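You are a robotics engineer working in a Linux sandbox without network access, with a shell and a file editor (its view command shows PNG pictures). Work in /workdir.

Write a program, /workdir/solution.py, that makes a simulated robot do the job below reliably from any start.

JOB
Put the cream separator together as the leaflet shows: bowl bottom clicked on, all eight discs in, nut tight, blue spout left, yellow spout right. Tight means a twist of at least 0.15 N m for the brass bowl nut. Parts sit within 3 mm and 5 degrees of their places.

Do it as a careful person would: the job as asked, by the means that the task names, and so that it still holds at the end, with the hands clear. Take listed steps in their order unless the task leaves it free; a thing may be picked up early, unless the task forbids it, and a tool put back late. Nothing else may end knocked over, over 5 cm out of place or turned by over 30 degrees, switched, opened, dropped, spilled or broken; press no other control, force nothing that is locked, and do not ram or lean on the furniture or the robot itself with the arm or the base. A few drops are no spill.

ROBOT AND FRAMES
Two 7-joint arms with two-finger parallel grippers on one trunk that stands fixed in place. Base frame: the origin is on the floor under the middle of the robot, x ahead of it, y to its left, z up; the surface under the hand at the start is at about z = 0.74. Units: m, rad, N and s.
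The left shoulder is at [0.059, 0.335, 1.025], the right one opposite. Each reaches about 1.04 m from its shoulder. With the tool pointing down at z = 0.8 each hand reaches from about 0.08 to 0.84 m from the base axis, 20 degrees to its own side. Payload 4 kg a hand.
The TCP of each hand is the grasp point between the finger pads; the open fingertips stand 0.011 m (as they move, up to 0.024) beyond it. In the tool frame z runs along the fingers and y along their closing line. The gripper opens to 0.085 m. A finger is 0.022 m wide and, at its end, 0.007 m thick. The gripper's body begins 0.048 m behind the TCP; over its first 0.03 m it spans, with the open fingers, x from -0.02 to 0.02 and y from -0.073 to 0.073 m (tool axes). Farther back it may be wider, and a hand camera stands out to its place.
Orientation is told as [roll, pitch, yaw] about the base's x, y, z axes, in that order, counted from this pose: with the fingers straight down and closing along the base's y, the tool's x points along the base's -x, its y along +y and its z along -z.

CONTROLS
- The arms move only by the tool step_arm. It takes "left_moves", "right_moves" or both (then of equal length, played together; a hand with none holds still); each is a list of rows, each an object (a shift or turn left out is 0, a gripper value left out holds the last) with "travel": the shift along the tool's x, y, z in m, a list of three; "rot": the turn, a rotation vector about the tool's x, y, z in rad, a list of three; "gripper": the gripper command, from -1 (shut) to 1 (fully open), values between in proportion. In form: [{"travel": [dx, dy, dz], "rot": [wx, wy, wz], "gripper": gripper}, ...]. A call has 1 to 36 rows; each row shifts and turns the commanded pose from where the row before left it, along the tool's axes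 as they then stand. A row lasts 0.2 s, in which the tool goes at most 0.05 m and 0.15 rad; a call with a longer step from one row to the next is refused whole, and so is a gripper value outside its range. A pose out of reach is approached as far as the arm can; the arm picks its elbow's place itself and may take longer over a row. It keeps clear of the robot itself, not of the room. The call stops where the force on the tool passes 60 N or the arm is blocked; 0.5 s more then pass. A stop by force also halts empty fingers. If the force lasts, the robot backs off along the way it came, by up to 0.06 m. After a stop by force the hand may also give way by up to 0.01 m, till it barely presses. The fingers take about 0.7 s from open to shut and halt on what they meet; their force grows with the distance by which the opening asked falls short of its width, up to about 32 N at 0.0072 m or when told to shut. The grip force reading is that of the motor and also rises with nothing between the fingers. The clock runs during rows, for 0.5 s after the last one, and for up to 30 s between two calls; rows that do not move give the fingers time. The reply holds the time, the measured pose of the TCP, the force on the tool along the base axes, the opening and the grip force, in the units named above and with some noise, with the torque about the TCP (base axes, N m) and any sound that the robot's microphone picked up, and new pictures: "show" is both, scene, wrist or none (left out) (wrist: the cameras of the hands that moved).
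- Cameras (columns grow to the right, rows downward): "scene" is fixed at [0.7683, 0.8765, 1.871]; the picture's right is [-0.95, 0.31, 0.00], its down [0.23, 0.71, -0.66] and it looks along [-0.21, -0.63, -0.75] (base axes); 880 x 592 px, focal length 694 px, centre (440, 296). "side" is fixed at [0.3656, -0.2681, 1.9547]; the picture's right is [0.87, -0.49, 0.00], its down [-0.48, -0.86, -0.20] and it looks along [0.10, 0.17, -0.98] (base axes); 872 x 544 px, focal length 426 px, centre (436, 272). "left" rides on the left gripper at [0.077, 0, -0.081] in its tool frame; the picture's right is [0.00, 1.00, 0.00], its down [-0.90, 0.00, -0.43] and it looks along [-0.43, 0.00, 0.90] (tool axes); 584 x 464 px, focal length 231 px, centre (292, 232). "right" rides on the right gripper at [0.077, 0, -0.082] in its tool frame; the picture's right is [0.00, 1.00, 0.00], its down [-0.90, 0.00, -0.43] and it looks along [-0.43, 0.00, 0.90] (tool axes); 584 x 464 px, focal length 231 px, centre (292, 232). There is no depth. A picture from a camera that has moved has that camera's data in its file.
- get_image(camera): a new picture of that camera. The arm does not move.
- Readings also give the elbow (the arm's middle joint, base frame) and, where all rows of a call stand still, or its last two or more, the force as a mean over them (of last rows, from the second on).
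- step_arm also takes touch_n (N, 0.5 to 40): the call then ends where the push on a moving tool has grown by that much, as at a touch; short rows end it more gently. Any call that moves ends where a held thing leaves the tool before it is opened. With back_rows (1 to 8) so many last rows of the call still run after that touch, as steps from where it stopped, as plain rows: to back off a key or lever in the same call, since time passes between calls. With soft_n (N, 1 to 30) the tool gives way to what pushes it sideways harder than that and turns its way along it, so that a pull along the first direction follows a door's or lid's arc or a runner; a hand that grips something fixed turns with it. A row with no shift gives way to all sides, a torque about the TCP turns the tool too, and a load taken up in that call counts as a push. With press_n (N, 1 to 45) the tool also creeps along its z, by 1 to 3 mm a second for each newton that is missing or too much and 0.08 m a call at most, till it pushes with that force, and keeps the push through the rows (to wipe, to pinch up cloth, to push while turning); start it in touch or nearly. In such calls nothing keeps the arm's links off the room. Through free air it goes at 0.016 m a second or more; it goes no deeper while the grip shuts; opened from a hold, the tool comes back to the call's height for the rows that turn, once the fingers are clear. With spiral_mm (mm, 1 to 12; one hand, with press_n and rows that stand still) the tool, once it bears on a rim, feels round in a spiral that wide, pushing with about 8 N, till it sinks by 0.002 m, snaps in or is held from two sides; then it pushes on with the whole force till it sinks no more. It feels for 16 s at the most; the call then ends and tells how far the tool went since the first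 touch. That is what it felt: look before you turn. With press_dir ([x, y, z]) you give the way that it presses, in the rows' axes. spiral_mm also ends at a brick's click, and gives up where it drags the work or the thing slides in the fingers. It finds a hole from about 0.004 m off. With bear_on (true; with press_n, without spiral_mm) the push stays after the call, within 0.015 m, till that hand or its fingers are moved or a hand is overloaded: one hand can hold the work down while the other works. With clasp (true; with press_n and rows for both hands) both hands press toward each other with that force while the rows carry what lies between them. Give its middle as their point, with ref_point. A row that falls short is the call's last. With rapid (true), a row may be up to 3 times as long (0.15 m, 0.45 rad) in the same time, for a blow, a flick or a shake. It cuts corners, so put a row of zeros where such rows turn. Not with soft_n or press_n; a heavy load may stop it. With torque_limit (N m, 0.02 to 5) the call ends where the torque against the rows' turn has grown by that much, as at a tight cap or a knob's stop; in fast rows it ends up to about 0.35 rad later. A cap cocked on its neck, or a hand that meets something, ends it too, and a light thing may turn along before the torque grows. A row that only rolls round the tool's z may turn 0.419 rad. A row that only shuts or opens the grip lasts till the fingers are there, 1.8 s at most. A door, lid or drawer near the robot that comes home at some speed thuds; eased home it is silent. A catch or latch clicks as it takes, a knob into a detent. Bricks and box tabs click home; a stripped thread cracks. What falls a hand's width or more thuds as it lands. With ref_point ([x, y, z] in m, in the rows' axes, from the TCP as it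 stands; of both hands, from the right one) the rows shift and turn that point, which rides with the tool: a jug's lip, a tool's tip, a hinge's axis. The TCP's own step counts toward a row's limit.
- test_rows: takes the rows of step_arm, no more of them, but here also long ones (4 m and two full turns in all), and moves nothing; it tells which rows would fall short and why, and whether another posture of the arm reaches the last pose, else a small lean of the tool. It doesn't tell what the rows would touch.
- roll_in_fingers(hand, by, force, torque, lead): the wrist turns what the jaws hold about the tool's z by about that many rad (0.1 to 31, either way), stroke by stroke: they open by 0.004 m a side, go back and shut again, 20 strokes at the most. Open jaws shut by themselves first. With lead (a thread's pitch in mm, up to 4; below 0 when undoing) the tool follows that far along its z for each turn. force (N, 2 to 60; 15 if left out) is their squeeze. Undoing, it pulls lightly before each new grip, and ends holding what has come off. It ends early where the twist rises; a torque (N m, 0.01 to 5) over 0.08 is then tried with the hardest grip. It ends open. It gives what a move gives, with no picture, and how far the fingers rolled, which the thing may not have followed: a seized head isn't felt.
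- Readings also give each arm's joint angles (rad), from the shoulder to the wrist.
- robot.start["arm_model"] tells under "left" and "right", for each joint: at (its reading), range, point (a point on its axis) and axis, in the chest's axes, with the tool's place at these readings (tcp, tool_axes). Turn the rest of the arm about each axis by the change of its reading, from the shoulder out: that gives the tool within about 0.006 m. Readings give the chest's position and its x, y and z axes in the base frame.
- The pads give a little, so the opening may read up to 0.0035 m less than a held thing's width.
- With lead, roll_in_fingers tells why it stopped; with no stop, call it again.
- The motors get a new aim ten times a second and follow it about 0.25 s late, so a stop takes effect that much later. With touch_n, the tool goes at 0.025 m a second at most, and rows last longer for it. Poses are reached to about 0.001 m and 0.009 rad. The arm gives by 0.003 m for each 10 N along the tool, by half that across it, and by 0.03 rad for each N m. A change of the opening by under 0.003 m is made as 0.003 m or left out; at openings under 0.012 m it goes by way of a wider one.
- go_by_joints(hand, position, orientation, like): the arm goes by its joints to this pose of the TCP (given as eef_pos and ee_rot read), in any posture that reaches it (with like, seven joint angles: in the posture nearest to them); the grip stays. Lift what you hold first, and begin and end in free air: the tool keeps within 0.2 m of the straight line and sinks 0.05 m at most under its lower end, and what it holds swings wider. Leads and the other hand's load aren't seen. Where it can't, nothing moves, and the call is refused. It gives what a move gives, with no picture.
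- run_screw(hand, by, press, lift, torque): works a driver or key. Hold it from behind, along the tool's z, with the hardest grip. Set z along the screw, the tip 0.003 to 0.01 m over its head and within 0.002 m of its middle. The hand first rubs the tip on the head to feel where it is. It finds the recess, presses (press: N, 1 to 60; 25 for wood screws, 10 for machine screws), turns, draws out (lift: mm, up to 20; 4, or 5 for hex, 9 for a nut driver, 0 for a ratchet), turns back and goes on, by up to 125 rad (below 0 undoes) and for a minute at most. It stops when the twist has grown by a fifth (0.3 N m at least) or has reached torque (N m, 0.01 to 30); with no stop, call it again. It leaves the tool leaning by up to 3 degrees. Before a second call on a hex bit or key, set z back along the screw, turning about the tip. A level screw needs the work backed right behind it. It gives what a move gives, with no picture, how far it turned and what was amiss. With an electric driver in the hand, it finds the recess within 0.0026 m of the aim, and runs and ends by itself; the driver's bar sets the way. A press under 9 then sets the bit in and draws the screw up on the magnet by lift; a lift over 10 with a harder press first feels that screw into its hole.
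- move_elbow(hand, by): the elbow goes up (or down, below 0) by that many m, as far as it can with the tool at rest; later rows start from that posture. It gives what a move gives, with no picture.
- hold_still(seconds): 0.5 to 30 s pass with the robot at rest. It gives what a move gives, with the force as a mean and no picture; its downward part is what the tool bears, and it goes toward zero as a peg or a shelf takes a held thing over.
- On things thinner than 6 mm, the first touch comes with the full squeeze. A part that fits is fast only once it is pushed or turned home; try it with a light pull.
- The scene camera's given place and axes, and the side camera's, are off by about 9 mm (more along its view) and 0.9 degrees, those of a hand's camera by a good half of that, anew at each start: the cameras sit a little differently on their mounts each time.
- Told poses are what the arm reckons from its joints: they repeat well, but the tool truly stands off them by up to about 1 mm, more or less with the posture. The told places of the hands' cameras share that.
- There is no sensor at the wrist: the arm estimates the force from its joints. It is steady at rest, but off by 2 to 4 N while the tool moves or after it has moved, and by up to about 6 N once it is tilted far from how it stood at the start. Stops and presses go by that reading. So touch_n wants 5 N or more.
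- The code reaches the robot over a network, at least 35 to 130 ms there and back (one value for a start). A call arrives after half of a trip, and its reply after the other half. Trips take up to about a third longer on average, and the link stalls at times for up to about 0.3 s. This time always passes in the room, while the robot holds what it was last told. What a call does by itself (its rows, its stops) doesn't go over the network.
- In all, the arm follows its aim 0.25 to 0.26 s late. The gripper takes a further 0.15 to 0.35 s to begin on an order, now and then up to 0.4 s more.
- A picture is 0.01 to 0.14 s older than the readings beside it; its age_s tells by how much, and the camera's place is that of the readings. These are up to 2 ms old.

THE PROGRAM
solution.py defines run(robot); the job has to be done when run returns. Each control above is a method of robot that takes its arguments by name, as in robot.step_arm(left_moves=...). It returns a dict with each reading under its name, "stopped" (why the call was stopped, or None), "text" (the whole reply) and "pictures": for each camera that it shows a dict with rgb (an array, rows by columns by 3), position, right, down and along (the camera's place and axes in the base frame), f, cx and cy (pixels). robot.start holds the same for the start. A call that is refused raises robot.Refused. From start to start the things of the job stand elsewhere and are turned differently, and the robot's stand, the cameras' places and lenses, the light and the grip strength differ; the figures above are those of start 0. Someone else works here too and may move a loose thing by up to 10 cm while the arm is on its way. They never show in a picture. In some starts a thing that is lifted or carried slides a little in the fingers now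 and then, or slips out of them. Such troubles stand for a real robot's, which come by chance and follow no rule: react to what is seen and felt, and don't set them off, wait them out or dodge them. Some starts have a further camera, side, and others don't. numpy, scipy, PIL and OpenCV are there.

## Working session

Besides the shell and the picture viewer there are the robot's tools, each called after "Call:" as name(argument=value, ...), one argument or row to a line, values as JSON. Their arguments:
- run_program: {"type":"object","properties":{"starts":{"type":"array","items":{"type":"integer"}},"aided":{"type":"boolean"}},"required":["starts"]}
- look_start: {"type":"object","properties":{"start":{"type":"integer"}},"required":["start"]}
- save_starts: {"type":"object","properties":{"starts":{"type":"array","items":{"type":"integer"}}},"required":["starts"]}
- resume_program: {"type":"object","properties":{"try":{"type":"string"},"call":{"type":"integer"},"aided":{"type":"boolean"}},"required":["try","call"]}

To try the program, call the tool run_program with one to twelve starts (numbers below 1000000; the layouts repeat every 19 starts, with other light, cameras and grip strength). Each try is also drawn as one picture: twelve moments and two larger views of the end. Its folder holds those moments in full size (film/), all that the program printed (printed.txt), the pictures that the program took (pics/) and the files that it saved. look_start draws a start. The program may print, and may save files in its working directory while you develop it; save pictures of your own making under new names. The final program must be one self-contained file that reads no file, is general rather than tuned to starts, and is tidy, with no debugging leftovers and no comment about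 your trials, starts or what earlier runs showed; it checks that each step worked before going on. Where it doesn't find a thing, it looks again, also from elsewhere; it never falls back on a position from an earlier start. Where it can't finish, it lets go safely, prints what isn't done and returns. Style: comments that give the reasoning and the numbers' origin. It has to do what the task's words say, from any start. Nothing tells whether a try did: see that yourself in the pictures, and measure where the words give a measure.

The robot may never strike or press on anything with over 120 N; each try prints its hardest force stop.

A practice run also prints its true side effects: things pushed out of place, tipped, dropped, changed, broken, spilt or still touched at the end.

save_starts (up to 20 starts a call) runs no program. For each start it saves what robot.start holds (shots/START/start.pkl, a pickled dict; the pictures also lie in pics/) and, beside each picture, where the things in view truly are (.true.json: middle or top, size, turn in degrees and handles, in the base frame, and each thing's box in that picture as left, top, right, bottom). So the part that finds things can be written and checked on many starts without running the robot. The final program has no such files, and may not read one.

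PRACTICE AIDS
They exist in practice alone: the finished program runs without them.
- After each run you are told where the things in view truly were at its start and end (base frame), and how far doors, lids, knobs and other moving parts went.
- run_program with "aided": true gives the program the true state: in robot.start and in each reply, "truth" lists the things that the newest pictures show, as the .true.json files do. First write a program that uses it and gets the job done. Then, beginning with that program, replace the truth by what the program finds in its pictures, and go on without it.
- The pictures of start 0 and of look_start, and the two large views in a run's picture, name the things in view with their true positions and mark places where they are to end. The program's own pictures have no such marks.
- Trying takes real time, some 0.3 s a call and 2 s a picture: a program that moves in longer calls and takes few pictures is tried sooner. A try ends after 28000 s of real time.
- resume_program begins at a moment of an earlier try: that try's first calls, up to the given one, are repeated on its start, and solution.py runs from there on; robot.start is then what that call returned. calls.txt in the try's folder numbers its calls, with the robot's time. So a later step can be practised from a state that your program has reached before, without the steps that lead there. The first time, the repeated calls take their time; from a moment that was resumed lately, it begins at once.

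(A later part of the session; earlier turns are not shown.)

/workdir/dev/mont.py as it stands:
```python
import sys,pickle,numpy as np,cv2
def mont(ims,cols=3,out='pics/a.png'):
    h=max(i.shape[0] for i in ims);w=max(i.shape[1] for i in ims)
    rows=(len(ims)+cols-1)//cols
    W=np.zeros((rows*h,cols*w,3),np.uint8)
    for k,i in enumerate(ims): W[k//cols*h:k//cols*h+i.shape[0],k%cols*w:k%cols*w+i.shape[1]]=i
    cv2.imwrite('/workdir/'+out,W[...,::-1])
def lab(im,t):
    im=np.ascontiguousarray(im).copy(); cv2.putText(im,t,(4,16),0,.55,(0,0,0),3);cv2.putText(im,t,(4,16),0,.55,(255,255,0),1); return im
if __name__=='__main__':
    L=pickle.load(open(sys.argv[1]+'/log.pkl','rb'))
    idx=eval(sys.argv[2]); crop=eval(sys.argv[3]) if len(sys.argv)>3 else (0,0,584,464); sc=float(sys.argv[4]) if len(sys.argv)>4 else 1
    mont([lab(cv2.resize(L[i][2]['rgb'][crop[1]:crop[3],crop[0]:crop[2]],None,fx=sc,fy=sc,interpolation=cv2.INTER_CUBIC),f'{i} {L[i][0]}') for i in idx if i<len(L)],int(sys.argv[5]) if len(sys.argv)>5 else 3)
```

```bash
cd /workdir; sed -n 345,690p src/7_*.py; cat dev/wrap.py dev/an.sh
```

```text
        high = np.inf
        for _ in range(6):
            before, touched = high, self.lower(hand, raised(tool, -step.press * MM))
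            high = hand.pose[2, 3] - tool[2, 3]
            if touched and before - 2 * MM < high > 3.5 * MM:  # a first touch may be the reading's noise
                hand.step([{}] * 2, press_n=8, spiral_mm=4, press_dir=(-hand.pose[2, :3]).tolist())
                if hand.pose[2, 3] - tool[2, 3] > high - 1.5 * MM:
                    break
                high = hand.pose[2, 3] - tool[2, 3]
                tool = raised(frame(tool[:3, :3], place(hand.pose)), -high)
            if high < 3.5 * MM:
                return
        raise Trouble(f"the {step.kind.name} stays {high / MM:.0f} mm too high")

    def insert(self, hand, leg, step):
        """Carry the load over its seat, lower it in, and see that it is there."""
        load, goal = hand.load, leg.end @ inverse(hand.grip.pose)
        # From a little to the side, the load doesn't hide its seat from the camera. The later discs
        # need less care than that, as the tube guides them.
        hover = raised(leg.end, leg.hover)
        away = unit((place(goal) - place(hover @ hand.camera)) * (1, 1, 0))
        for share in (0,) if step.kind is DISC and step is not FIRST_DISC else (1, 0.5, 0):
            aside = shift(*away * share * (load.kind.radius + 15 * MM)) @ hover
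            if hand.strain(aside) < 2 and self.scene.room(aside, hand.opening, load, hand.grip) > 5 * MM:
                break
        self.go(hand, aside)
        tool = self.aim(hand, step, goal[:3, :3], leg.hover)
        if step.kind is RING:  # it has 1 mm of play in the bowl, so it is aimed again from close by
            self.lower(hand, raised(tool, 8 * MM))
            tool = self.aim(hand, step, goal[:3, :3], 8 * MM)
        self.sink(hand, step, tool)
        grip, strict = hand.grip, self.now.strict
        seen = self.seen_in_fingers(hand, hand.look())
        if (strict and not seen) or norm(place(load.pose) - place(self.scene.seat(step, step.stop))) > 5 * MM:
            hand.grip = grip  # the seat's edges may have misled; a look in free air will tell
            raise Trouble(f"the {step.kind.name} isn't seen to have reached its seat")
        if strict and step.kind in (YELLOW, CHAMBER, TANK) and tilt(load.pose) > 2 * DEG:
            # Such a part tilts in the fingers when it hangs, without a force to be felt.
            self.now.bias = self.now.bias + MM * unit(axis(load.pose) * (1, 1, 0))
            raise Trouble(f"the {step.kind.name} hangs on the rim")

    # ----- Making fast -----

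    def handiest(self, tools, thing):
        """Of the tool poses for shut fingers at the thing: the hand and the pose that suit best."""
        def cost(choice):
            room = self.scene.room(raised(choice[1], np.array([0, 0.02])), 0, thing)
            return self.scene.strain(choice[0], raised(choice[1], 0.02)) + 9 * ramp(room, 3 * MM, 0)

        return min(product(self.hands, tools), key=cost)

    @property
    def clicks(self):
        return sum(hand.heard.count("snap") for hand in self.hands)

    def click(self, thing):
        """Press the bowl bottom's tube, or the nut on it, with shut fingertips till the catch is heard."""
        end, before = moved(thing.pose, UP[None] * thing.kind.height)[0] + finger_reach(0) * UP, self.clicks
        hand, tool = self.handiest(posture(end, np.arange(12) * 30 * DEG), thing)
        hand.set_jaws(0)
        self.go(hand, raised(tool, 0.02))
        hand.hit(raised(tool, 0.01))
        hand.glide(raised(tool, -4 * MM), step=2 * MM, touch_n=7)
        for force in (20, 30, 38, 45):
            if self.clicks == before:
                hand.step([{}] * 6, press_n=force)
        hand.glide(raised(hand.pose, LIFT), step=0.012)

    def nudge(self, ring, seen):
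        """Push the ring's high side inward with a fingertip, till it drops off the bowl's rim."""
        outward = unit(-axis(seen.pose) * (1, 1, 0))
        # The fingertip is 7 mm thick; it passes 2 mm over the rim, till its far face is 4 mm inside that.
        tip = place(ring.pose) + (41 * outward + 8.3 * UP) * MM
        facings, leans = lattice(np.arctan2(*outward[1::-1]) + np.array([-90, 90]) * DEG, [30 * DEG, 45 * DEG]).T
        hand, tool = self.handiest(posture(tip, facings, leans) @ shift(11 * MM, 0, -finger_reach(0)), ring)
        outside = shift(*14 * MM * outward) @ tool
        hand.set_jaws(0)
        self.go(hand, raised(outside, 0.02))
        hand.hit(outside)
        hand.glide(tool, step=2 * MM, touch_n=7)
        hand.glide(outside, raised(outside, LIFT), step=0.012)

    def stir(self, disc):
        """Take the first disc by its neck and bear on it in small circles, so that its edge finds
        the inside of the ring. It isn't lifted: at a tilt it would jam on the tube."""
        grip, shares = SEATED_DISC_GRIP, np.arange(1, 36) / 35
        # 1.8 mm take up its play round the tube, whichever way the aim is off; 2.5 mm press with 10 N.
        circles = shift(1.8 * MM * np.cos(6 * np.pi * shares), 1.8 * MM * np.sin(6 * np.pi * shares), -2.5 * MM * shares)
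        hand, tool = self.handiest(disc.pose @ spin(np.arange(12) * 30 * DEG) @ grip.pose, disc)
        hand.set_jaws(grip.gap)
        self.go(hand, raised(tool, 0.02))
        hand.hit(raised(tool, 0.01))
        if not hand.glide(tool, step=2 * MM, touch_n=15):
            hand.set_jaws(0)
            if hand.shut_on(grip):
                hand.step(rows_between(np.array([hand.pose, *circles @ hand.pose, raised(hand.pose, -2.5 * MM)])))
            hand.set_jaws(grip.slack)
        hand.glide(raised(hand.pose, 8 * MM), raised(hand.pose, LIFT), step=0.012)

    def tighten(self, hand, nut):
        """Run the nut down its thread till the wrist feels the twist. One that has got tight too
        high up sits cocked, and is first turned back."""
        turns, self.tight = [-1] * self.tight + [2] * 4, False  # the thread is five turns long
        for count in turns:
            if hand.load is None:
                # The fingertips may sink by two turns' lead in a call, and must stay clear of the hood.
                tips = place(nut.pose) + (2 + 2 * THREAD) * MM * UP
                tool = posture(tips + finger_reach(29.4 * MM) * UP, lean_and_facing(hand.pose)[1])
                if norm(place(tool) - place(hand.pose)) > 10 * MM:
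                    hand, tool = self.handiest(tool @ spin(np.arange(12) * 30 * DEG), nut)
                    hand.set_jaws(43 * MM)
                    self.go(hand, raised(tool, LIFT))
                hand.hit(tool)
            hand.load = hand.grip = None
            stop = hand.call("roll_in_fingers", hand=hand.side, by=2 * np.pi * count, force=15,
                             torque=NUT_TWIST if count > 0 else 2 * NUT_TWIST, lead=np.sign(count) * THREAD)
            if stop and count > 0:
                break
        hand.glide(raised(hand.pose, LIFT), step=0.012)
        if "torque asked for" not in stop:
            raise Trouble(f"the nut didn't get tight: {stop}")
        self.tight = True

    def sight(self, hand, step):
        """Look at a spout from just outside its pipe. Give it, and how far it is turned from its place."""
        spout = next(thing for thing in self.scene.fitted() if thing.kind is step.kind)
        self.travel(hand, spout.pose @ PIPE_GRIPS[step.kind].pose @ shift(z=-2 * LIFT))
        views, others = [hand.look()], self.scene.but(spout)
        adjust([spout], views, [1.5 * MM, 1.5 * MM, 0, 0, 0, 0], others, (4, 2, 1.5, 1.5))
        if fit_of(spout, views, others) < FAINT:
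            raise Trouble(f"the {step.kind.name}'s pipe isn't seen")
        return spout, wrap(heading(spout.pose) - step.facing * DEG)

    def turn_spout(self, hand, step):
        """Take a spout by its pipe, turn it to its place, and keep hold of it."""
        (spout, turned), grip = self.sight(hand, step), PIPE_GRIPS[step.kind]
        if hand.glide(spout.pose @ grip.pose @ shift(z=-4 * MM), step=0.01, touch_n=10):
            raise Trouble(f"the fingers met something on the way to the {step.kind.name}'s pipe")
        hand.hit(spout.pose @ grip.pose)
        hand.set_jaws(0)
        if not hand.shut_on(grip):
            raise Trouble(f"the fingers haven't got the {step.kind.name}'s pipe")
        spout.pose = spout.pose @ spin(-turned)
        hand.glide(spout.pose @ grip.pose, step=2 * MM)
        hand.hit(spout.pose @ grip.pose)

    def true_up(self):
        """Turn the spouts back where letting go of the parts above has turned them; tell whether they
        stand right. Each hand takes the pipe on its side, so that one spout doesn't drag the other."""
        pairs, gap = list(zip(self.hands, [step for step in STEPS if step.facing])), PIPE_GRIPS[BLUE].gap
        for hand in self.hands:
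            self.park(hand)
            hand.set_jaws(gap)
        for tries_left in range(3, -1, -1):
            try:
                if all(abs(self.sight(*pair)[1]) < OFF_TURN for pair in pairs):
                    return True
                for pair in pairs if tries_left else ():
                    self.turn_spout(*pair)
            except Trouble as trouble:
                print(f"spouts: {trouble}")
            for hand in self.hands[::-1]:
                hand.set_jaws(gap)
                if self.scene.room(hand.pose, gap) < 15 * MM:
                    hand.glide(hand.pose @ shift(z=-2 * LIFT), step=0.012)
        return False

    # ----- The steps -----

    def nearest(self, thing):
        return min(self.hands, key=lambda hand: norm(place(hand.pose) - thing.middle))

    def check(self, thing, step):
        """Look at a part in its seat. Give it as it is seen, if it is, and whether it sits well."""
        hand, others = self.nearest(thing), self.scene.but(thing)
        like = posture(place(hand.pose), lean_and_facing(hand.pose)[1]) if step is FIRST_DISC else hand.pose
        offsets = [spread(2 * MM, 2 * MM)] * 2 + [np.arange(-2, 11, 2) * MM] + [spread(12 * DEG, 3 * DEG)] * 2 + [[0]]
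        freedom = [1.5 * MM, 1.5 * MM, 2 * MM, 4 * DEG, 4 * DEG, 5 * DEG * thing.aimed]
        for views in self.look_round(hand, thing, like):
            if thing.kind in (BLUE, YELLOW) or step is FIRST_DISC:  # the bowl shows well, and marks the axis
                self.find_separator(views, [BOTTOM, HOOD, NUT])
            seen = replace(thing)
            refit(seen, views, others, thing.pose, offsets, freedom)
            fit, turned = fit_of(seen, views, others), heading(inverse(thing.pose) @ seen.pose)
            # The seats centre the parts, so one that is amiss hangs on a rim, 5 mm high or more on
            # one side.
            good = fit > SURE and (seen.skin - thing.skin)[:, 2].max() < 3.5 * MM \
                and abs(turned) * thing.aimed < OFF_TURN
            self.report(thing, seen, fit, views)
            if good and len(views) > 1:  # one view hides a tilt toward the camera
                break
        if fit <= SURE:
            return None, False
        hung = step is FIRST_DISC and hanging(thing, views, others)
        return hung or seen, good and not hung

    def release(self, thing, step):
        thing.pose, thing.fitted, self.now.placed = self.scene.seat(step, step.seat), True, thing

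    def bring(self, step):
        """Go on with bringing the step's part to its seat; tell whether it has been set down instead."""
        hand = next((hand for hand in self.hands if hand.load), None)
        if hand is None:
            if self.missing and not (self.sought and self.scene.loose(step.kind)):
                self.search()
                self.now.dead_ends += not self.scene.loose(step.kind)
                return False
            hand, self.now.failures = self.take(step), 0
            if hand is None:
                return False
        thing = hand.load
        leg = self.choose(thing, step, hand, to_seat=self.now.failures < 4)
        if leg is None:
            self.put_back(hand)
            self.now.dead_ends += 1
            raise Trouble(f"no way is found to carry the {step.kind.name} on")
        if leg.rest is not None:
            self.set_down(hand, leg)
            return True
        self.insert(hand, leg, step)
        self.release(thing, step)
        if step.kind is NUT:
            self.tighten(hand, thing)
        else:
            self.let_go(hand, hand.grip.slack)
            hand.glide(raised(hand.pose, 8 * MM), raised(hand.pose, LIFT), step=0.012)
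        return False

    def mend(self, step, thing, seen):
        """Do what helps a part that doesn't sit well. Most are taken up again."""
        if step.kind is RING:
            self.nudge(thing, seen)
        elif step is FIRST_DISC:
            self.stir(thing)
        elif step.kind is NUT:
            if not self.tight:  # the bowl turns with the nut if it has come off its catch
                self.click(seen)
            self.tighten(self.nearest(thing), thing)
        else:
            thing.pose, thing.fitted, thing.propped, self.now.placed = seen.pose, False, True, None

    def finish(self, step):
        """Check the part that was let go, and mend what is amiss; tell whether the step is done."""
        thing = self.now.placed
        thing.pose = self.scene.seat(step, step.seat)
        seen, good = self.check(thing, step)
        fast = {BOTTOM: self.clicks > 0, NUT: self.tight}.get(step.kind)
        if seen is None and not fast:
            self.now.placed = None
            self.lose(thing)
            raise Trouble(f"the {step.kind.name} isn't seen in its seat")
        if step.kind is NUT:
            good = fast and (good or self.now.remedies > 0)
        if step is FIRST_DISC:  # it so often falls onto the ring's edge that it is stirred in any case
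            good = good and self.now.remedies > 0
        if good and step.host:
            thing.pose = shift(*seen.middle[:2], thing.pose[2, 3]) @ spin(heading(seen.pose))
            if self.scene.off_axis(thing) > OFF_AXIS and self.now.remedies < 2 and step.kind is not PLUG:
                good, self.now.bias = False, self.now.bias - 0.6 * self.scene.offset(thing)
        if not good and self.now.remedies < {BOTTOM: 0 if fast else 4, NUT: 2}.get(step.kind, 4):
            self.now.remedies += 1
            self.mend(step, thing, seen)
            return False
        if step.kind is BOTTOM and not fast:
            self.click(seen)
            if not self.clicks:
                raise Trouble("the bowl bottom didn't click")
        if not good:
            self.doubts.append(step.kind.name)
        return True

    def recover(self, step):
        """After trouble: see what the fingers still hold, and take them straight up into free air."""
        self.now.failures += 1
        for hand in self.hands:
            load = hand.load
            if load is not None:
                hand.call("hold_still", seconds=1.0)
                if not hand.shut_on(hand.grip) and hand.opening < hand.grip.width:
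                    hand.load = hand.grip = None
                    if self.scene.off_axis(load) < 6 * MM:  # it may have fallen into its seat
                        self.release(load, step)
                    else:
                        self.lose(load)
                    hand.set_jaws(30 * MM)
            elif hand.opening > 0.5 * MM and hand.reading("finger_force") > 10:  # they have got hold of something
                hand.set_jaws(max(hand.opening + 10 * MM, 12.5 * MM))
            if hand.load is not None:
                hand.glide(raised(hand.pose, self.scene.lift(load)), step=0.012)
            elif self.scene.room(hand.pose, hand.opening) < 8 * MM or hand.pose[2, 3] < TABLE + 0.06:
                hand.glide(raised(hand.pose, LIFT), step=0.012)

    def do(self, step, aside=False):
        """Carry the step through, or only put its part aside; tell whether that worked."""
        troubled, self.now = False, Progress(aside)
        for _ in range(30):
            if self.now.dead_ends > 3:
                break
            try:
                if troubled:
                    self.recover(step)
                troubled = False
                if self.finish(step) if self.now.placed else self.bring(step) and aside:
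                    return True
            except Trouble as trouble:
                print(f"{step.kind.name}: {trouble}")
                troubled = True
        return False

    def assemble(self):
        self.take_stock(self.survey())
        while self.to_do:
            step = self.to_do[0]
            for later in hemmed_in(self.scene, self.to_do, self.hands) if step.kind is BLUE else ():
                self.do(later, aside=True)
            if not self.do(step):
                raise Trouble(f"the {step.kind.name} couldn't be put in")
            self.to_do.pop(0)
        if not self.true_up():
            self.doubts.append("spouts")

    def leave(self):
        """Put down whatever is still held, and take the hands away."""
        for hand in sorted(self.hands, key=lambda hand: hand.load is None) if self.scene else ():
            try:
                if hand.load is not None:
                    self.put_back(hand)
                self.park(hand)
            except Trouble as trouble:
                print(f"The {hand.side} hand stays where it is: {trouble}")


def run(robot):
    job = Job(robot)
    try:
        job.assemble()
        print("The separator is put together.", *(f"The {name} may not sit well." for name in job.doubts))
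    except Trouble as trouble:
        print(f"Gave up: {trouble}. Not done: " + ", ".join(step.kind.name for step in job.to_do))
    job.leave()


# ===== dev wrapper =====
import pickle, time, traceback, sys
np.set_printoptions(precision=1, suppress=True, linewidth=200)
_LOGF = open('dev.txt', 'w'); _T0 = time.time(); _V = []; _J = []
def D(*a): print('[%d|%d]' % (_J[0].hands[0].readings.get('t', 0), time.time() - _T0), *a, file=_LOGF, flush=True)
def desc(p):
    l, f = lean_and_facing(p); return '(%.3f,%.3f,%.3f f%d l%d)' % (*place(p), f / DEG, norm(l) / DEG)
_NAMES = {'rubber ring': RING, 'top disc': TOP_DISC, 'separator disc': DISC, 'hood': HOOD, 'blue': BLUE, 'yellow': YELLOW, 'chamber': CHAMBER, 'red float': FLOAT, 'tank': TANK, 'nut': NUT, 'plug': PLUG, 'bottom': BOTTOM}
_TR = [[]]
def terr(th):
    best = None
    for t in _TR[0]:
        k = next((k for n, k in _NAMES.items() if n in t['name']), None)
        if k is th.kind and 'centre' in t:
            c = moved(th.pose, (th.kind.middle + [.0275 * (k.span > 0), 0, 0])[None])[0]; e = c - t['centre']
            if best is None or norm(e) < norm(best[0]): best = e, t
    return 'no truth' if best is None else 'err %s tilt %.1f/%s' % (best[0] / MM, tilt(th.pose) / DEG, best[1].get('tilt'))
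def _dump(r):
    with open('views%02d.pkl' % ((len(_V) - 1) // 50), 'ab') as f: pickle.dump(r, f)
def look(self):
    r = self.robot.get_image(camera=self.side); _TR[0] = r.get('truth', []); p = r['pictures'][self.side]
    v = View(p, self); v.n = len(_V)
    _V.append(0); _dump(dict(side=self.side, picture=dict(p, rgb=cv2.imencode('.png', p['rgb'])[1]), st={k: x for k, x in self.readings.items() if k.startswith(self.side)}, truth=_TR[0], by=sys._getframe(1).f_code.co_name + '<' + sys._getframe(2).f_code.co_name,
                   things=[(t.kind.name, t.pose.copy(), t.fitted, t is self.load) for t in (_J[0].scene.things if _J[0].scene else [])], mount=self.mount, camera=self.camera, brown=self.brown))
    return v
Hand.look = look
def hook(cls, name, after):
    f = getattr(cls, name)
    def g(self, *a, **k):
        r = f(self, *a, **k)
        try: after(self, r, *a, **k)
        except Exception as e: D('hook error', name, repr(e))
        return r
    setattr(cls, name, g)
_match = match; _M = [0]
def match(*a, **k):
    _M[0] = _match(*a, **k); _M[1:] = [a[0].pose.copy()]; return _M[0]
_settle = settle; _F = [0]
def settle(*a):
    _F[0] = _settle(*a); return _F[0]
def fitnow(th, v): return '%.2f v%d' % (_match(replace(th), [v], _J[0].scene.but(th)), v.n)
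hook(Job, 'take_stock', lambda s, r, v: D('survey', [(place(h.mount) / MM, rotation_vector(h.mount) / DEG * 10) for h in s.hands], 'missing', [t.kind.name for t in s.missing], 'propped', [t.kind.name for t in s.scene.things if t.propped], 'base', place(s.scene.base.pose) / MM, 'n', len(s.scene.things)))
hook(Job, 'choose', lambda s, r, th, st, holder=None, to_seat=True: D('  NOWAY') if r is None else D('  held' if holder else th.kind.name.upper(), r.hand.side, 'c%.1f' % r.cost, desc(r.start), desc(r.end), 'TIGHT' * (s.scene.margin < .005), 'seat' if r.rest is None else 'STOP tilt %d>%d>%d' % (tilt(th.pose) / DEG, tilt(r.end @ inverse(r.grip.pose)) / DEG, tilt(r.rest) / DEG)))
hook(Job, 'inspect', lambda s, r, h, th, like: D('  inspect v%d %.2f' % (len(_V) - 1, _F[0]), terr(th), 'PROPPED' * th.propped))
_ff = Job.seen_in_fingers
def ff(s, h, v):
    a = inverse(h.grip.pose); m = h.load.kind.middle[None]
    r = _ff(s, h, v); b = inverse(h.grip.pose)
    D('  fingers' if r else '  UNSEEN', fitnow(h.load, v), terr(h.load), 'op %.1f' % (h.opening / MM), 'chg', (moved(b, m) - moved(a, m))[0] / MM, '%.1f' % (norm(rotation_vector(b @ inverse(a))) / DEG))
    return r
Job.seen_in_fingers = ff
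_fh = Job.find_separator
def fh(s, v, st):
    b = place(s.scene.base.pose).copy(); _fh(s, v, st); a = place(s.scene.base.pose); D('  host %.2f' % _M[0], 'moved', (a - b)[:2] / MM, 'at', a[:2] / MM)
Job.find_separator = fh
def off(h): return (place(h.load.pose) - place(_J[0].scene.seat(_J[0].to_do[0], 0))) / MM if h.load else ''
hook(Job, 'lower', lambda s, r, h, *a: D('  lower', 'TOUCH' if r else '', off(h), h.reading('wrist_force')))
hook(Hand, 'step', lambda h, r, *a, **k: 'spiral_mm' in k and D('  SPIRAL', off(h), r[:70]))
hook(Hand, 'unfold', lambda h, r: _J[0].scene and D('  UNFOLD', h.side, h.reading('joint angles')))
hook(Job, 'set_down', lambda s, r, *a: D('  set down'))
Job.report = lambda s, th, seen, fit, views: D('  check%d %.2f v%d' % (len(views), fit, len(_V) - 1), 'off', (seen.middle - th.middle) / MM, 'axis', s.scene.offset(seen)[:2] / MM, 'tilt %.1f' % (tilt(seen.pose) / DEG), 'turn %d' % (wrap(heading(seen.pose) - heading(th.pose)) / DEG) * int(th.aimed), 'seat', terr(th))
hook(Job, 'search', lambda s, r: D('  FOUND', [(t.kind.name, t.middle / MM, round(tilt(t.pose) / DEG), t.propped) for t in s.scene.things[-1:]]))
hook(Job, 'nudge', lambda s, r, *a: D('  NUDGE'))
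hook(Job, 'click', lambda s, r, *a: D('  click'))
def why(s, g):
    poses = s.path(g); poses = poses[np.unique(np.linspace(0, len(poses) - 1, 37).round().astype(int))]
    try: return s.robot.test_rows(**{s.side + '_moves': rows_between(poses)})['text'].replace('\n', ' ')[:170]
    except Exception as e: return repr(e)[:150]
hook(Hand, 'can_follow', lambda s, r, g: r or D('  CANNOT', s.side, desc(g[0]), desc(g[-1]), why(s, g)))
def noted(s, r, reply, aim=None):
    x = [l[:150] for l in reply['text'].split('\n') if l.startswith(('heard', 'fingers rolled')) or ('stopped' in l and 'as was asked' not in l and 'sank' not in l)]
    if x: D('    ', x)
hook(Hand, 'note', noted)
_print = print
def print(*a, **k):
    _print(*a, **k)
    if 'file' not in k: D('!!', *a)
_glide = Hand.glide; _E = []
def glide(s, *g, **k):
    d = norm(place(g[-1]) - place(s.pose)); r = _glide(s, *g, **k); e = inverse(g[-1]) @ s.pose
    if not r: _E.append((d / MM, norm(place(e)) / MM, norm(rotation_vector(e)) / DEG))
    return r
Hand.glide = glide
_init = Job.__init__
def init(s, robot): _init(s, robot); _J.append(s)
Job.__init__ = init
_run = run
def run(robot):
    try: _run(robot)
    except BaseException: D(traceback.format_exc()); _print(traceback.format_exc()[-150:])
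    finally:
        import resource; D('END peak MB', resource.getrusage(0).ru_maxrss // 1024, 'cpu %d' % time.process_time())
def uppers():
    b = place(_J[0].scene.base.pose)[:2]; out = []
    for t in _TR[0]:
        k = next((k for n, k in _NAMES.items() if n in t['name']), None)
        if k in (BLUE, YELLOW, CHAMBER, TANK, FLOAT, PLUG) and 'centre' in t:
            c = np.array(t['centre'][:2])
            if k.span: a = (t['yaw'] + 180 * (k is BLUE)) * DEG; c = c - .0275 * np.array([np.cos(a), np.sin(a)])
            out.append('%s %s%s' % (k.name[-5:] if not k.span else k.name[:4], (c - b) / MM, ' y%.0f' % t['yaw'] if k.span else ''))
    return ' '.join(sorted(out))
hook(Job, 'sight', lambda s, r, h, st: D('  SIGHT', st.kind.name[:4], 'turned %.1f' % (r[1] / DEG), s.scene.offset(r[0])[:2] / MM, 'v%d' % (len(_V) - 1), '|', uppers()))
hook(Job, 'turn_spout', lambda s, r, h, st: D('  turned', 'op %.1f' % (h.opening / MM), h.reading('wrist_force'), h.reading('moment') * 10))
_hanging = hanging
def hanging(d, *a):
    r = _hanging(d, *a); D('  HANG', r is not None and 'low side %d' % (np.arctan2(*axis(r.pose)[1::-1]) / DEG), terr(d)); return r
hook(Scene, 'low_route', lambda s, r, h, g: r is None and g[2, 3] > h.pose[2, 3] + .08 and D('  NOLOW'))
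hook(Job, 'stir', lambda s, r, d: D('  STIR', terr(d)))
#!/bin/sh
# anomalies of runs: an.sh 020 [width]
for d in /workdir/runs/$1*; do echo "== $(basename $d) $(grep '^\[' $d/dev.txt | tail -1 | cut -d' ' -f1)"
awk '/^\[[0-9|]*\] [A-Z]/{cur=$2 $3} /!!|NUDGE|UNSEEN|CANNOT|SPIRAL|STOP|FOUND|heard|Error|hook error|stopped:/ && !/heard: snap|torque asked/{ $1=$1; print cur ": " $0}' $d/dev.txt | uniq -f2 | cut -c1-${2:-190} | head -${3:-14}; done
```

```bash
cd /workdir; dev/an.sh 030_start109 200 40; dev/an.sh 030_start115 200 40; cat dev/rv.py | head -60
```

```text
== 030_start109 [1359|5240]
BOWLBOTTOM: [63|249] BOWL BOTTOM right c3.0 (0.754,-0.072,0.779 f-24 l14) (0.498,0.390,0.776 f-15 l42) STOP tilt 109>109>109
BOWLBOTTOM: [111|306] held right c2.6 (0.754,-0.073,0.814 f-23 l14) (0.497,0.390,0.777 f-15 l42) STOP tilt 109>109>109
BOWLBOTTOM: [152|404] !! bowl bottom: stopped in row 4 (left hand): the held thing left the tool; the commanded pose is now the measured one
BOWLBOTTOM: [163|433] FOUND [('bowl bottom', array([543. , 297.6, 764.4]), 109, False)]
DISCright: [502|1518] ['heard: thud', 'stopped in row 8 (right hand): the held thing left the tool; the commanded pose is now the measured one']
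DISCright: [502|1518] !! disc: stopped in row 8 (right hand): the held thing left the tool; the commanded pose is now the measured one
DISCright: [641|2127] CANNOT left (0.606,0.384,0.890 f0 l15) (0.634,-0.126,0.904 f-45 l15) left hand would fall short: row 25, 26, 27, 28 (row 25: joint 1 at its end (1 is at the shoulder); short by 0
DISCright: [641|2132] CANNOT left (0.619,0.384,0.890 f0 l15) (0.633,-0.128,0.904 f165 l15) left hand would fall short: row 25, 26, 27, 28, 29, 30, 31, 32, 33, 34, 35, 36 (row 25: joint 1 at its end (1
DISCleft: [641|2135] DISC left c1.2 (0.613,0.384,0.785 f0 l0) (0.500,0.040,0.785 f-59 l0) STOP tilt 0>0>0
DISCleft: [669|2213] held left c1.2 (0.612,0.384,0.820 f0 l0) (0.500,0.040,0.785 f-60 l1) STOP tilt 1>0>0
PLUGright: [1350|5224] !! The separator is put together.
== 030_start115 [1346|5264]
DISCright: [345|1021] !! disc: the disc has been moved
DISCright: [358|1054] FOUND [('disc', array([484.3, 12.2, 753. ]), 0, False)]
DISCright: [616|2097] !! disc: stopped in row 24 (right hand): the held thing left the tool; the commanded pose is now the measured one
TANKright: [1195|4826] !! tank: stopped in row 4 (right hand): the held thing left the tool; the commanded pose is now the measured one
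TANKright: [1207|4851] FOUND [('tank', array([ 664.7, -441.2, 772.7]), 0, False)]
PLUGleft: [1336|5245] !! The separator is put together.
"""views of real-solution runs"""
import sys,pickle,glob,time,numpy as np
sys.path.insert(0,'/workdir/dev')
from mont import mont,lab
for f in sorted(glob.glob('/workdir/src/[1-7]_*.py')): exec(compile(open(f).read(),f,'exec'))
np.set_printoptions(precision=1,suppress=True,linewidth=200)
KINDS={k.name:k for k in list(globals().values()) if isinstance(k,Kind)}
class Run:
    def __init__(s,run):
        s.dir=glob.glob(f'/workdir/runs/{run}')[0]; s.L=[]
        for name in sorted(glob.glob(s.dir+'/views*.pkl')):
            f=open(name,'rb')
            while f.peek(1):
                r=pickle.load(f); s.L+=r if isinstance(r,list) else [r]
        assert s.L
        s.hands={}
        for side in ('left','right'):
            h=s.hands[side]=Hand(None,{side+'_ee_rot':[0,0,0],side+'_eef_pos':[0,0,0]},side); last=[r for r in s.L if r['side']==side]
            if last: h.mount=last[-1]['mount']; h.camera=last[-1]['camera']
    def rgb(s,n): return cv2.imdecode(s.L[n]['picture']['rgb'],1)
    def view(s,n):
        r=s.L[n]; h=s.hands[r['side']]; h.readings=r['st']; h.brown=h.brown
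        v=View(dict(r['picture'],rgb=s.rgb(n)),h); v.rgb=s.rgb(n); v.n=n; return v
    def things(s,n):
        out=[]
        for name,pose,fitted,held in s.L[n]['things']:
            t=Thing(KINDS[name],pose.copy(),fitted); t.held=held; out.append(t)
        return out
def over(v,things,sc=2,crop=None,others=None,mask=False,gap=4):
    im=v.rgb.copy()
    if mask: im[~v.free]=(im[~v.free]*.6+[0,80,0]).astype(np.uint8)
    im=cv2.resize(im,None,fx=sc,fy=sc,interpolation=cv2.INTER_CUBIC)
    for t in things:
        P,n=v.lines(t,[o for o in (others or things) if o is not t],gap)
        for x,y in ((v.project(P)[0]+.5)*sc-.5).round().astype(int): im[max(y-(sc>2),0):y+1,max(x-(sc>2),0):x+1]=(255,0,255)
    if crop is not None: im=im[int(max(crop[1],0)*sc):int(crop[3]*sc),int(max(crop[0],0)*sc):int(crop[2]*sc)]
    return im
def zoom(v,t,size=420,others=None,k=1.05,draw=True):
    u,d=v.project(t.middle); r=min(t.kind.bound*v.focal/d*k,290); sc=size/(2*r)
    return over(v,([t] if draw is True else draw or []),sc,(u[0]-r,u[1]-r,u[0]+r,u[1]+r),others)[:size,:size]
def sheet(ims,cols,path='/tmp/o.png',names=None):
    H=max(i.shape[0] for i in ims); W=max(i.shape[1] for i in ims); rows=-(-len(ims)//cols)
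    out=np.zeros((rows*H,cols*W,3),np.uint8)
    for n,i in enumerate(ims):
        y,x=n//cols*H,n%cols*W; out[y:y+i.shape[0],x:x+i.shape[1]]=i
        if names: cv2.putText(out,str(names[n]),(x+3,y+14),0,.45,(255,255,0),1,cv2.LINE_AA)
    cv2.imwrite(path,out[...,::-1])
```

```bash
cd /workdir; grep -n "left the tool" runs/030_start109/dev.txt runs/030_start115/dev.txt | cut -c1-200
```

```text
runs/030_start109/dev.txt:16:[152|404]      ['stopped in row 4 (left hand): the held thing left the tool; the commanded pose is now the measured one']
runs/030_start109/dev.txt:17:[152|404] !! bowl bottom: stopped in row 4 (left hand): the held thing left the tool; the commanded pose is now the measured one
runs/030_start109/dev.txt:92:[502|1518]      ['heard: thud', 'stopped in row 8 (right hand): the held thing left the tool; the commanded pose is now the measured one']
runs/030_start109/dev.txt:93:[502|1518] !! disc: stopped in row 8 (right hand): the held thing left the tool; the commanded pose is now the measured one
runs/030_start115/dev.txt:116:[616|2097]      ['stopped in row 24 (right hand): the held thing left the tool; the commanded pose is now the measured one']
runs/030_start115/dev.txt:117:[616|2097] !! disc: stopped in row 24 (right hand): the held thing left the tool; the commanded pose is now the measured one
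runs/030_start115/dev.txt:225:[1195|4826]      ['stopped in row 4 (right hand): the held thing left the tool; the commanded pose is now the measured one']
runs/030_start115/dev.txt:226:[1195|4826] !! tank: stopped in row 4 (right hand): the held thing left the tool; the commanded pose is now the measured one
```

```bash
cd /workdir; sed -n 76,125p runs/030_start109/dev.txt | cut -c1-170; echo; sed -n 106,150p runs/030_start115/dev.txt | cut -c1-170
```

```text
[428|1221] DISC right c0.2 (0.551,0.093,0.785 f15 l0) (0.639,-0.130,0.874 f0 l0)  seat
[432|1229]   inspect v58 0.69 err [0.4 0.2 0. ] tilt 0.0/0 
[448|1268]   fingers 0.69 v60 err [-0.  -0.1  0.4] tilt 0.9/0 op 24.0 chg [0.7 0.3 0.7] 0.5
[448|1270]   held right c0.2 (0.551,0.093,0.819 f15 l0) (0.638,-0.130,0.874 f0 l0)  seat
[453|1293]   fingers 0.65 v61 err [ 0.3 -0.5  0.1] tilt 0.2/1 op 24.0 chg [-0.   0.1  0.3] 0.3
[453|1293]   host 0.65 moved [ 0.1 -0.1] at [ 638.6 -130. ]
[464|1344]   lower  [ 0.9  0.6 88.9] [-1.  -0.5  3.7]
[464|1349]   fingers 0.61 v62 err [0.7 0.  0.4] tilt 0.7/1 op 24.0 chg [ 0.2  0.  -0. ] 0.5
[469|1376]   check1 0.69 v63 off [ 0.6 -0.1  0.2] axis [ 0.6 -0.1] tilt 0.1  seat err [-0.4 -0.   0. ] tilt 0.0/0
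[473|1391]   check2 0.74 v64 off [0.6 0.1 0. ] axis [0.6 0.1] tilt 0.3  seat err [-0.4 -0.   0. ] tilt 0.0/0
[473|1394] DISC right c0.2 (0.458,0.089,0.785 f45 l0) (0.639,-0.130,0.880 f0 l0)  seat
[478|1408]   inspect v65 0.69 err [0.1 0.4 0. ] tilt 0.0/0 
[491|1463]   fingers 0.74 v67 err [0.6 0.5 0.1] tilt 1.2/0 op 24.0 chg [0.1 0.4 0.5] 1.2
[491|1466]   held right c0.2 (0.459,0.089,0.818 f44 l0) (0.638,-0.130,0.880 f29 l1)  seat
[496|1494]   fingers 0.72 v68 err [0.9 0.3 0.4] tilt 0.2/1 op 24.0 chg [-0.1  0.   0.2] 0.2
[496|1494]   host 0.66 moved [-0. -0.] at [ 638.6 -130. ]
[502|1518]      ['heard: thud', 'stopped in row 8 (right hand): the held thing left the tool; the commanded pose is now the measured one']
[502|1518] !! disc: stopped in row 8 (right hand): the held thing left the tool; the commanded pose is now the measured one
[506|1534]   check1 0.74 v69 off [-0.   0.3 -3. ] axis [-0.   0.3] tilt 0.6  seat err [ 0.6 -1.   6. ] tilt 0.0/0
[510|1546]   check2 0.80 v70 off [-0.2  0.5 -4.2] axis [-0.2  0.5] tilt 0.6  seat err [ 0.6 -1.   6. ] tilt 0.0/0
[510|1547] DISC right c0.9 (0.575,0.220,0.785 f45 l14) (0.632,-0.130,0.886 f0 l15)  seat
[515|1561]   inspect v71 0.72 err [ 0.2 -0.1  0. ] tilt 0.0/0 
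[528|1612]   fingers 0.66 v73 err [ 0.7 -0.5  0.4] tilt 1.0/1 op 24.5 chg [2.6 0.1 2.9] 0.7
[528|1615]   held right c0.7 (0.576,0.220,0.818 f44 l14) (0.630,-0.135,0.888 f30 l15)  seat
[534|1650]   fingers 0.59 v74 err [ 0.5  0.  -0. ] tilt 0.4/0 op 24.0 chg [0.4 0.2 0.1] 0.3
[534|1650]   host 0.67 moved [0.  0.2] at [ 638.6 -129.9]
[543|1691]   lower  [ 0.2 -0.  98.8] [-0.6  1.   0.1]
[543|1695]   fingers 0.66 v75 err [1.2 0.1 0.2] tilt 0.3/0 op 24.0 chg [ 0.4 -0.1  0.1] 0.6
[548|1715]   check1 0.75 v76 off [ 0.1 -0.4 -3.3] axis [ 0.1 -0.4] tilt 0.2  seat err [0.6 0.1 6. ] tilt 0.0/0
[552|1729]   check2 0.72 v77 off [ 0.6 -1.9  0.4] axis [ 0.6 -1.9] tilt 2.3  seat err [0.6 0.1 6. ] tilt 0.0/0
[552|1732] DISC right c0.2 (0.455,0.179,0.785 f45 l0) (0.639,-0.130,0.892 f0 l0)  seat
[556|1747]   inspect v78 0.71 err [0.5 0.5 0. ] tilt 0.0/0 
[572|1805]   fingers 0.71 v80 err [0.6 0.1 0. ] tilt 0.8/1 op 25.9 chg [0.6 0.3 0.5] 1.2
[572|1807]   held right c0.2 (0.455,0.179,0.819 f45 l0) (0.639,-0.130,0.892 f-15 l1)  seat
[578|1835]   fingers 0.60 v81 err [ 0.1 -0.3 -0.5] tilt 0.7/1 op 25.9 chg [-0.1  0.1  0.4] 0.7
[578|1835]   host 0.65 moved [-0.1 -0.2] at [ 638.5 -130. ]
[587|1875]   lower  [ -0.1  -0.2 104.9] [-0.7  0.4  1.2]
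[587|1877]   fingers 0.49 v82 err [ 0.8  0.3 -0.5] tilt 0.6/0 op 25.9 chg [-0.  -0.1  0. ] 0.4
[592|1900]   check1 0.60 v83 off [ 0.7  0.3 -1.2] axis [0.7 0.3] tilt 0.7  seat err [ 0.5 -0.   6. ] tilt 0.0/0
[595|1913]   check2 0.67 v84 off [ 0.   0.7 -2.8] axis [0.  0.7] tilt 0.8  seat err [ 0.5 -0.   6. ] tilt 0.0/0
[595|1916] DISC right c0.6 (0.449,0.276,0.785 f59 l9) (0.635,-0.130,0.898 f0 l9)  seat
[600|1930]   inspect v85 0.70 err [ 0.1  0.5 -0. ] tilt 0.0/0 
[614|1984]   fingers 0.65 v87 err [ 0.3 -0.2  0.8] tilt 0.9/0 op 25.7 chg [1.3 0.3 0.7] 1.0
[614|1986]   held right c0.4 (0.449,0.276,0.819 f60 l9) (0.634,-0.130,0.899 f0 l8)  seat
[621|2023]   fingers 0.66 v88 err [ 0.4 -0.4  0.3] tilt 0.1/1 op 25.7 chg [0.  0.  0.3] 0.3
[621|2023]   host 0.67 moved [0.2 0.1] at [ 638.7 -129.9]
[629|2074]   lower  [ -0.1  -0.1 111.1] [-2.6  0.5  1.1]
[629|2077]   fingers 0.57 v89 err [0.8 0.1 0.6] tilt 0.5/1 op 25.7 chg [-0.  -0.1 -0. ] 0.4
[634|2101]   check1 0.72 v90 off [ 0.1 -0.3 -0.7] axis [ 0.1 -0.3] tilt 0.2  seat err [0.7 0.1 6. ] tilt 0.0/0
[637|2113]   check2 0.67 v91 off [ 0.1  0.3 -1.6] axis [0.1 0.3] tilt 0.6  seat err [0.7 0.1 6. ] tilt 0.0/0

[569|1861]   fingers 0.61 v84 err [ 0.3 -0.   0.5] tilt 0.5/0 op 26.0 chg [0.  0.1 0.3] 0.4
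[569|1862]   host 0.67 moved [ 0.5 -0.2] at [ 588.6 -130.6]
[577|1915]   lower  [  0.1   0.4 112.7] [-1.2  2.6  3.3]
[577|1919]   fingers 0.50 v85 err [ 0.2  0.1 -0.2] tilt 0.5/1 op 26.0 chg [ 0.  -0.1  0.1] 0.4
[582|1952]   check1 0.61 v86 off [ 0.2  0.5 -0. ] axis [0.2 0.5] tilt 0.9  seat err [-0.4 -0.6  0. ] tilt 0.0/0
[584|1963]   check2 0.69 v87 off [ 0.1  0.6 -0.4] axis [0.1 0.6] tilt 0.2  seat err [-0.4 -0.6  0. ] tilt 0.0/0
[589|1979] DISC right c0.3 (0.399,0.256,0.785 f45 l0) (0.589,-0.131,0.904 f0 l0)  seat
[594|1992]   inspect v88 0.66 err [ 0.9 -1.1 -0. ] tilt 0.0/0 
[610|2060]   fingers 0.72 v90 err [ 0.4 -0.4 -0.1] tilt 1.4/0 op 24.0 chg [-0.5  0.5  0.4] 1.3
[610|2062]   held right c0.2 (0.398,0.256,0.819 f45 l0) (0.588,-0.130,0.904 f44 l1)  seat
[616|2097]      ['stopped in row 24 (right hand): the held thing left the tool; the commanded pose is now the measured one']
[616|2097] !! disc: stopped in row 24 (right hand): the held thing left the tool; the commanded pose is now the measured one
[620|2113]   check1 0.58 v91 off [ 0.9  1.2 -1.6] axis [0.9 1.2] tilt 0.6  seat err [-0.4 -0.6  6. ] tilt 0.0/0
[624|2125]   check2 0.64 v92 off [ 0.  -0.  -4.6] axis [ 0. -0.] tilt 0.2  seat err [-0.4 -0.6  6. ] tilt 0.0/0
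[624|2127] TOP DISC right c0.4 (0.630,0.119,0.788 f45 l12) (0.584,-0.131,0.913 f0 l12)  seat
[628|2137]   inspect v93 0.80 err [ 0.5 -0.9 -0. ] tilt 0.0/0 
[639|2174]   fingers 0.76 v95 err [-0.  -0.7  0.5] tilt 0.2/0 op 26.0 chg [0.2 0.5 0.2] 0.3
[639|2176]   held right c0.4 (0.630,0.119,0.823 f44 l11) (0.585,-0.134,0.913 f45 l12)  seat
[645|2201]   fingers 0.74 v96 err [ 0.4 -1.   0.4] tilt 0.3/0 op 26.0 chg [-0.   0.1  0. ] 0.3
[645|2201]   host 0.61 moved [-0.1 -0. ] at [ 588.5 -130.6]
[652|2253]   lower  [  0.2   0.1 123.4] [-3.3 -4.   3.7]
[652|2256]   fingers 0.67 v97 err [ 0.7 -1.   0.3] tilt 0.7/0 op 26.0 chg [-0.2 -0.  -0.1] 0.6
[657|2278]   check1 0.72 v98 off [-0.2  0.6 -2.4] axis [-0.2  0.6] tilt 0.4  seat err [ 0.5 -1.6  6. ] tilt 0.0/0
[660|2288]   check2 0.75 v99 off [-0.2  0.4 -3.2] axis [-0.2  0.4] tilt 0.5  seat err [ 0.5 -1.6  6. ] tilt 0.0/0
[664|2296] HOOD left c0.6 (0.699,0.245,0.843 f0 l12) (0.585,-0.127,0.923 f-45 l12)  seat
[667|2304]   inspect v100 0.70 err [ 0.1 -0.1 -0. ] tilt 0.0/0 
[678|2335]   fingers 0.67 v102 err [-0.5 -0.1 -1.2] tilt 0.5/0 op 33.2 chg [-0.3 -0.4  0.5] 0.3
[678|2337]   held left c0.6 (0.699,0.246,0.878 f0 l11) (0.585,-0.127,0.924 f-45 l12)  seat
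[684|2358]   fingers 0.61 v103 err [ 0.2  0.3 -1.4] tilt 0.1/0 op 33.2 chg [-0.1 -0.1  0.3] 0.1
[684|2359]   host 0.63 moved [-0.1  0.1] at [ 588.4 -130.5]
[694|2432]   lower  [-0.2 -0.1 78.7] [-0.5  5.   0.3]
[694|2435]   fingers 0.71 v104 err [-0.1  0.4 -1.2] tilt 0.3/0 op 33.2 chg [ 0.  -0.   0.2] 0.3
[698|2461]   check1 0.69 v105 off [-0.5  0.2 -1.3] axis [-0.5  0.2] tilt 0.1  seat err [0.4 0.5 0.5] tilt 0.0/0
[701|2469]   check2 0.74 v106 off [-0.3 -0.  -1.1] axis [-0.3 -0. ] tilt 0.3  seat err [0.4 0.5 0.5] tilt 0.0/0
[706|2479] NUT right c0.0 (0.594,0.010,0.765 f15 l0) (0.588,-0.131,0.941 f0 l0)  seat
[714|2499]   inspect v108 0.64 no truth 
[729|2534]   fingers 0.68 v110 no truth op 27.5 chg [-1.   0.5 -0.5] 1.1
[729|2536]   held right c0.0 (0.594,0.010,0.800 f15 l0) (0.589,-0.130,0.941 f14 l1)  seat
[733|2553]   fingers 0.51 v111 no truth op 27.5 chg [-0.  -0.1  0. ] 0.7
[733|2553]   host 0.59 moved [-0.5 -0.7] at [ 587.9 -131.2]
[740|2585]   lower  [ -0.3  -0.1 175.3] [-1.6 -1.1  3.9]
[740|2588]   fingers 0.55 v112 no truth op 27.5 chg [ 0.1  0.1 -0. ] 0.8
[790|3073]      ['fingers rolled: 12.566']
[851|3520]      ['fingers rolled: 12.566']
[918|4036]      ['fingers rolled: 10.35', 'stopped: the twist at the wrist rose to the torque asked for']
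```

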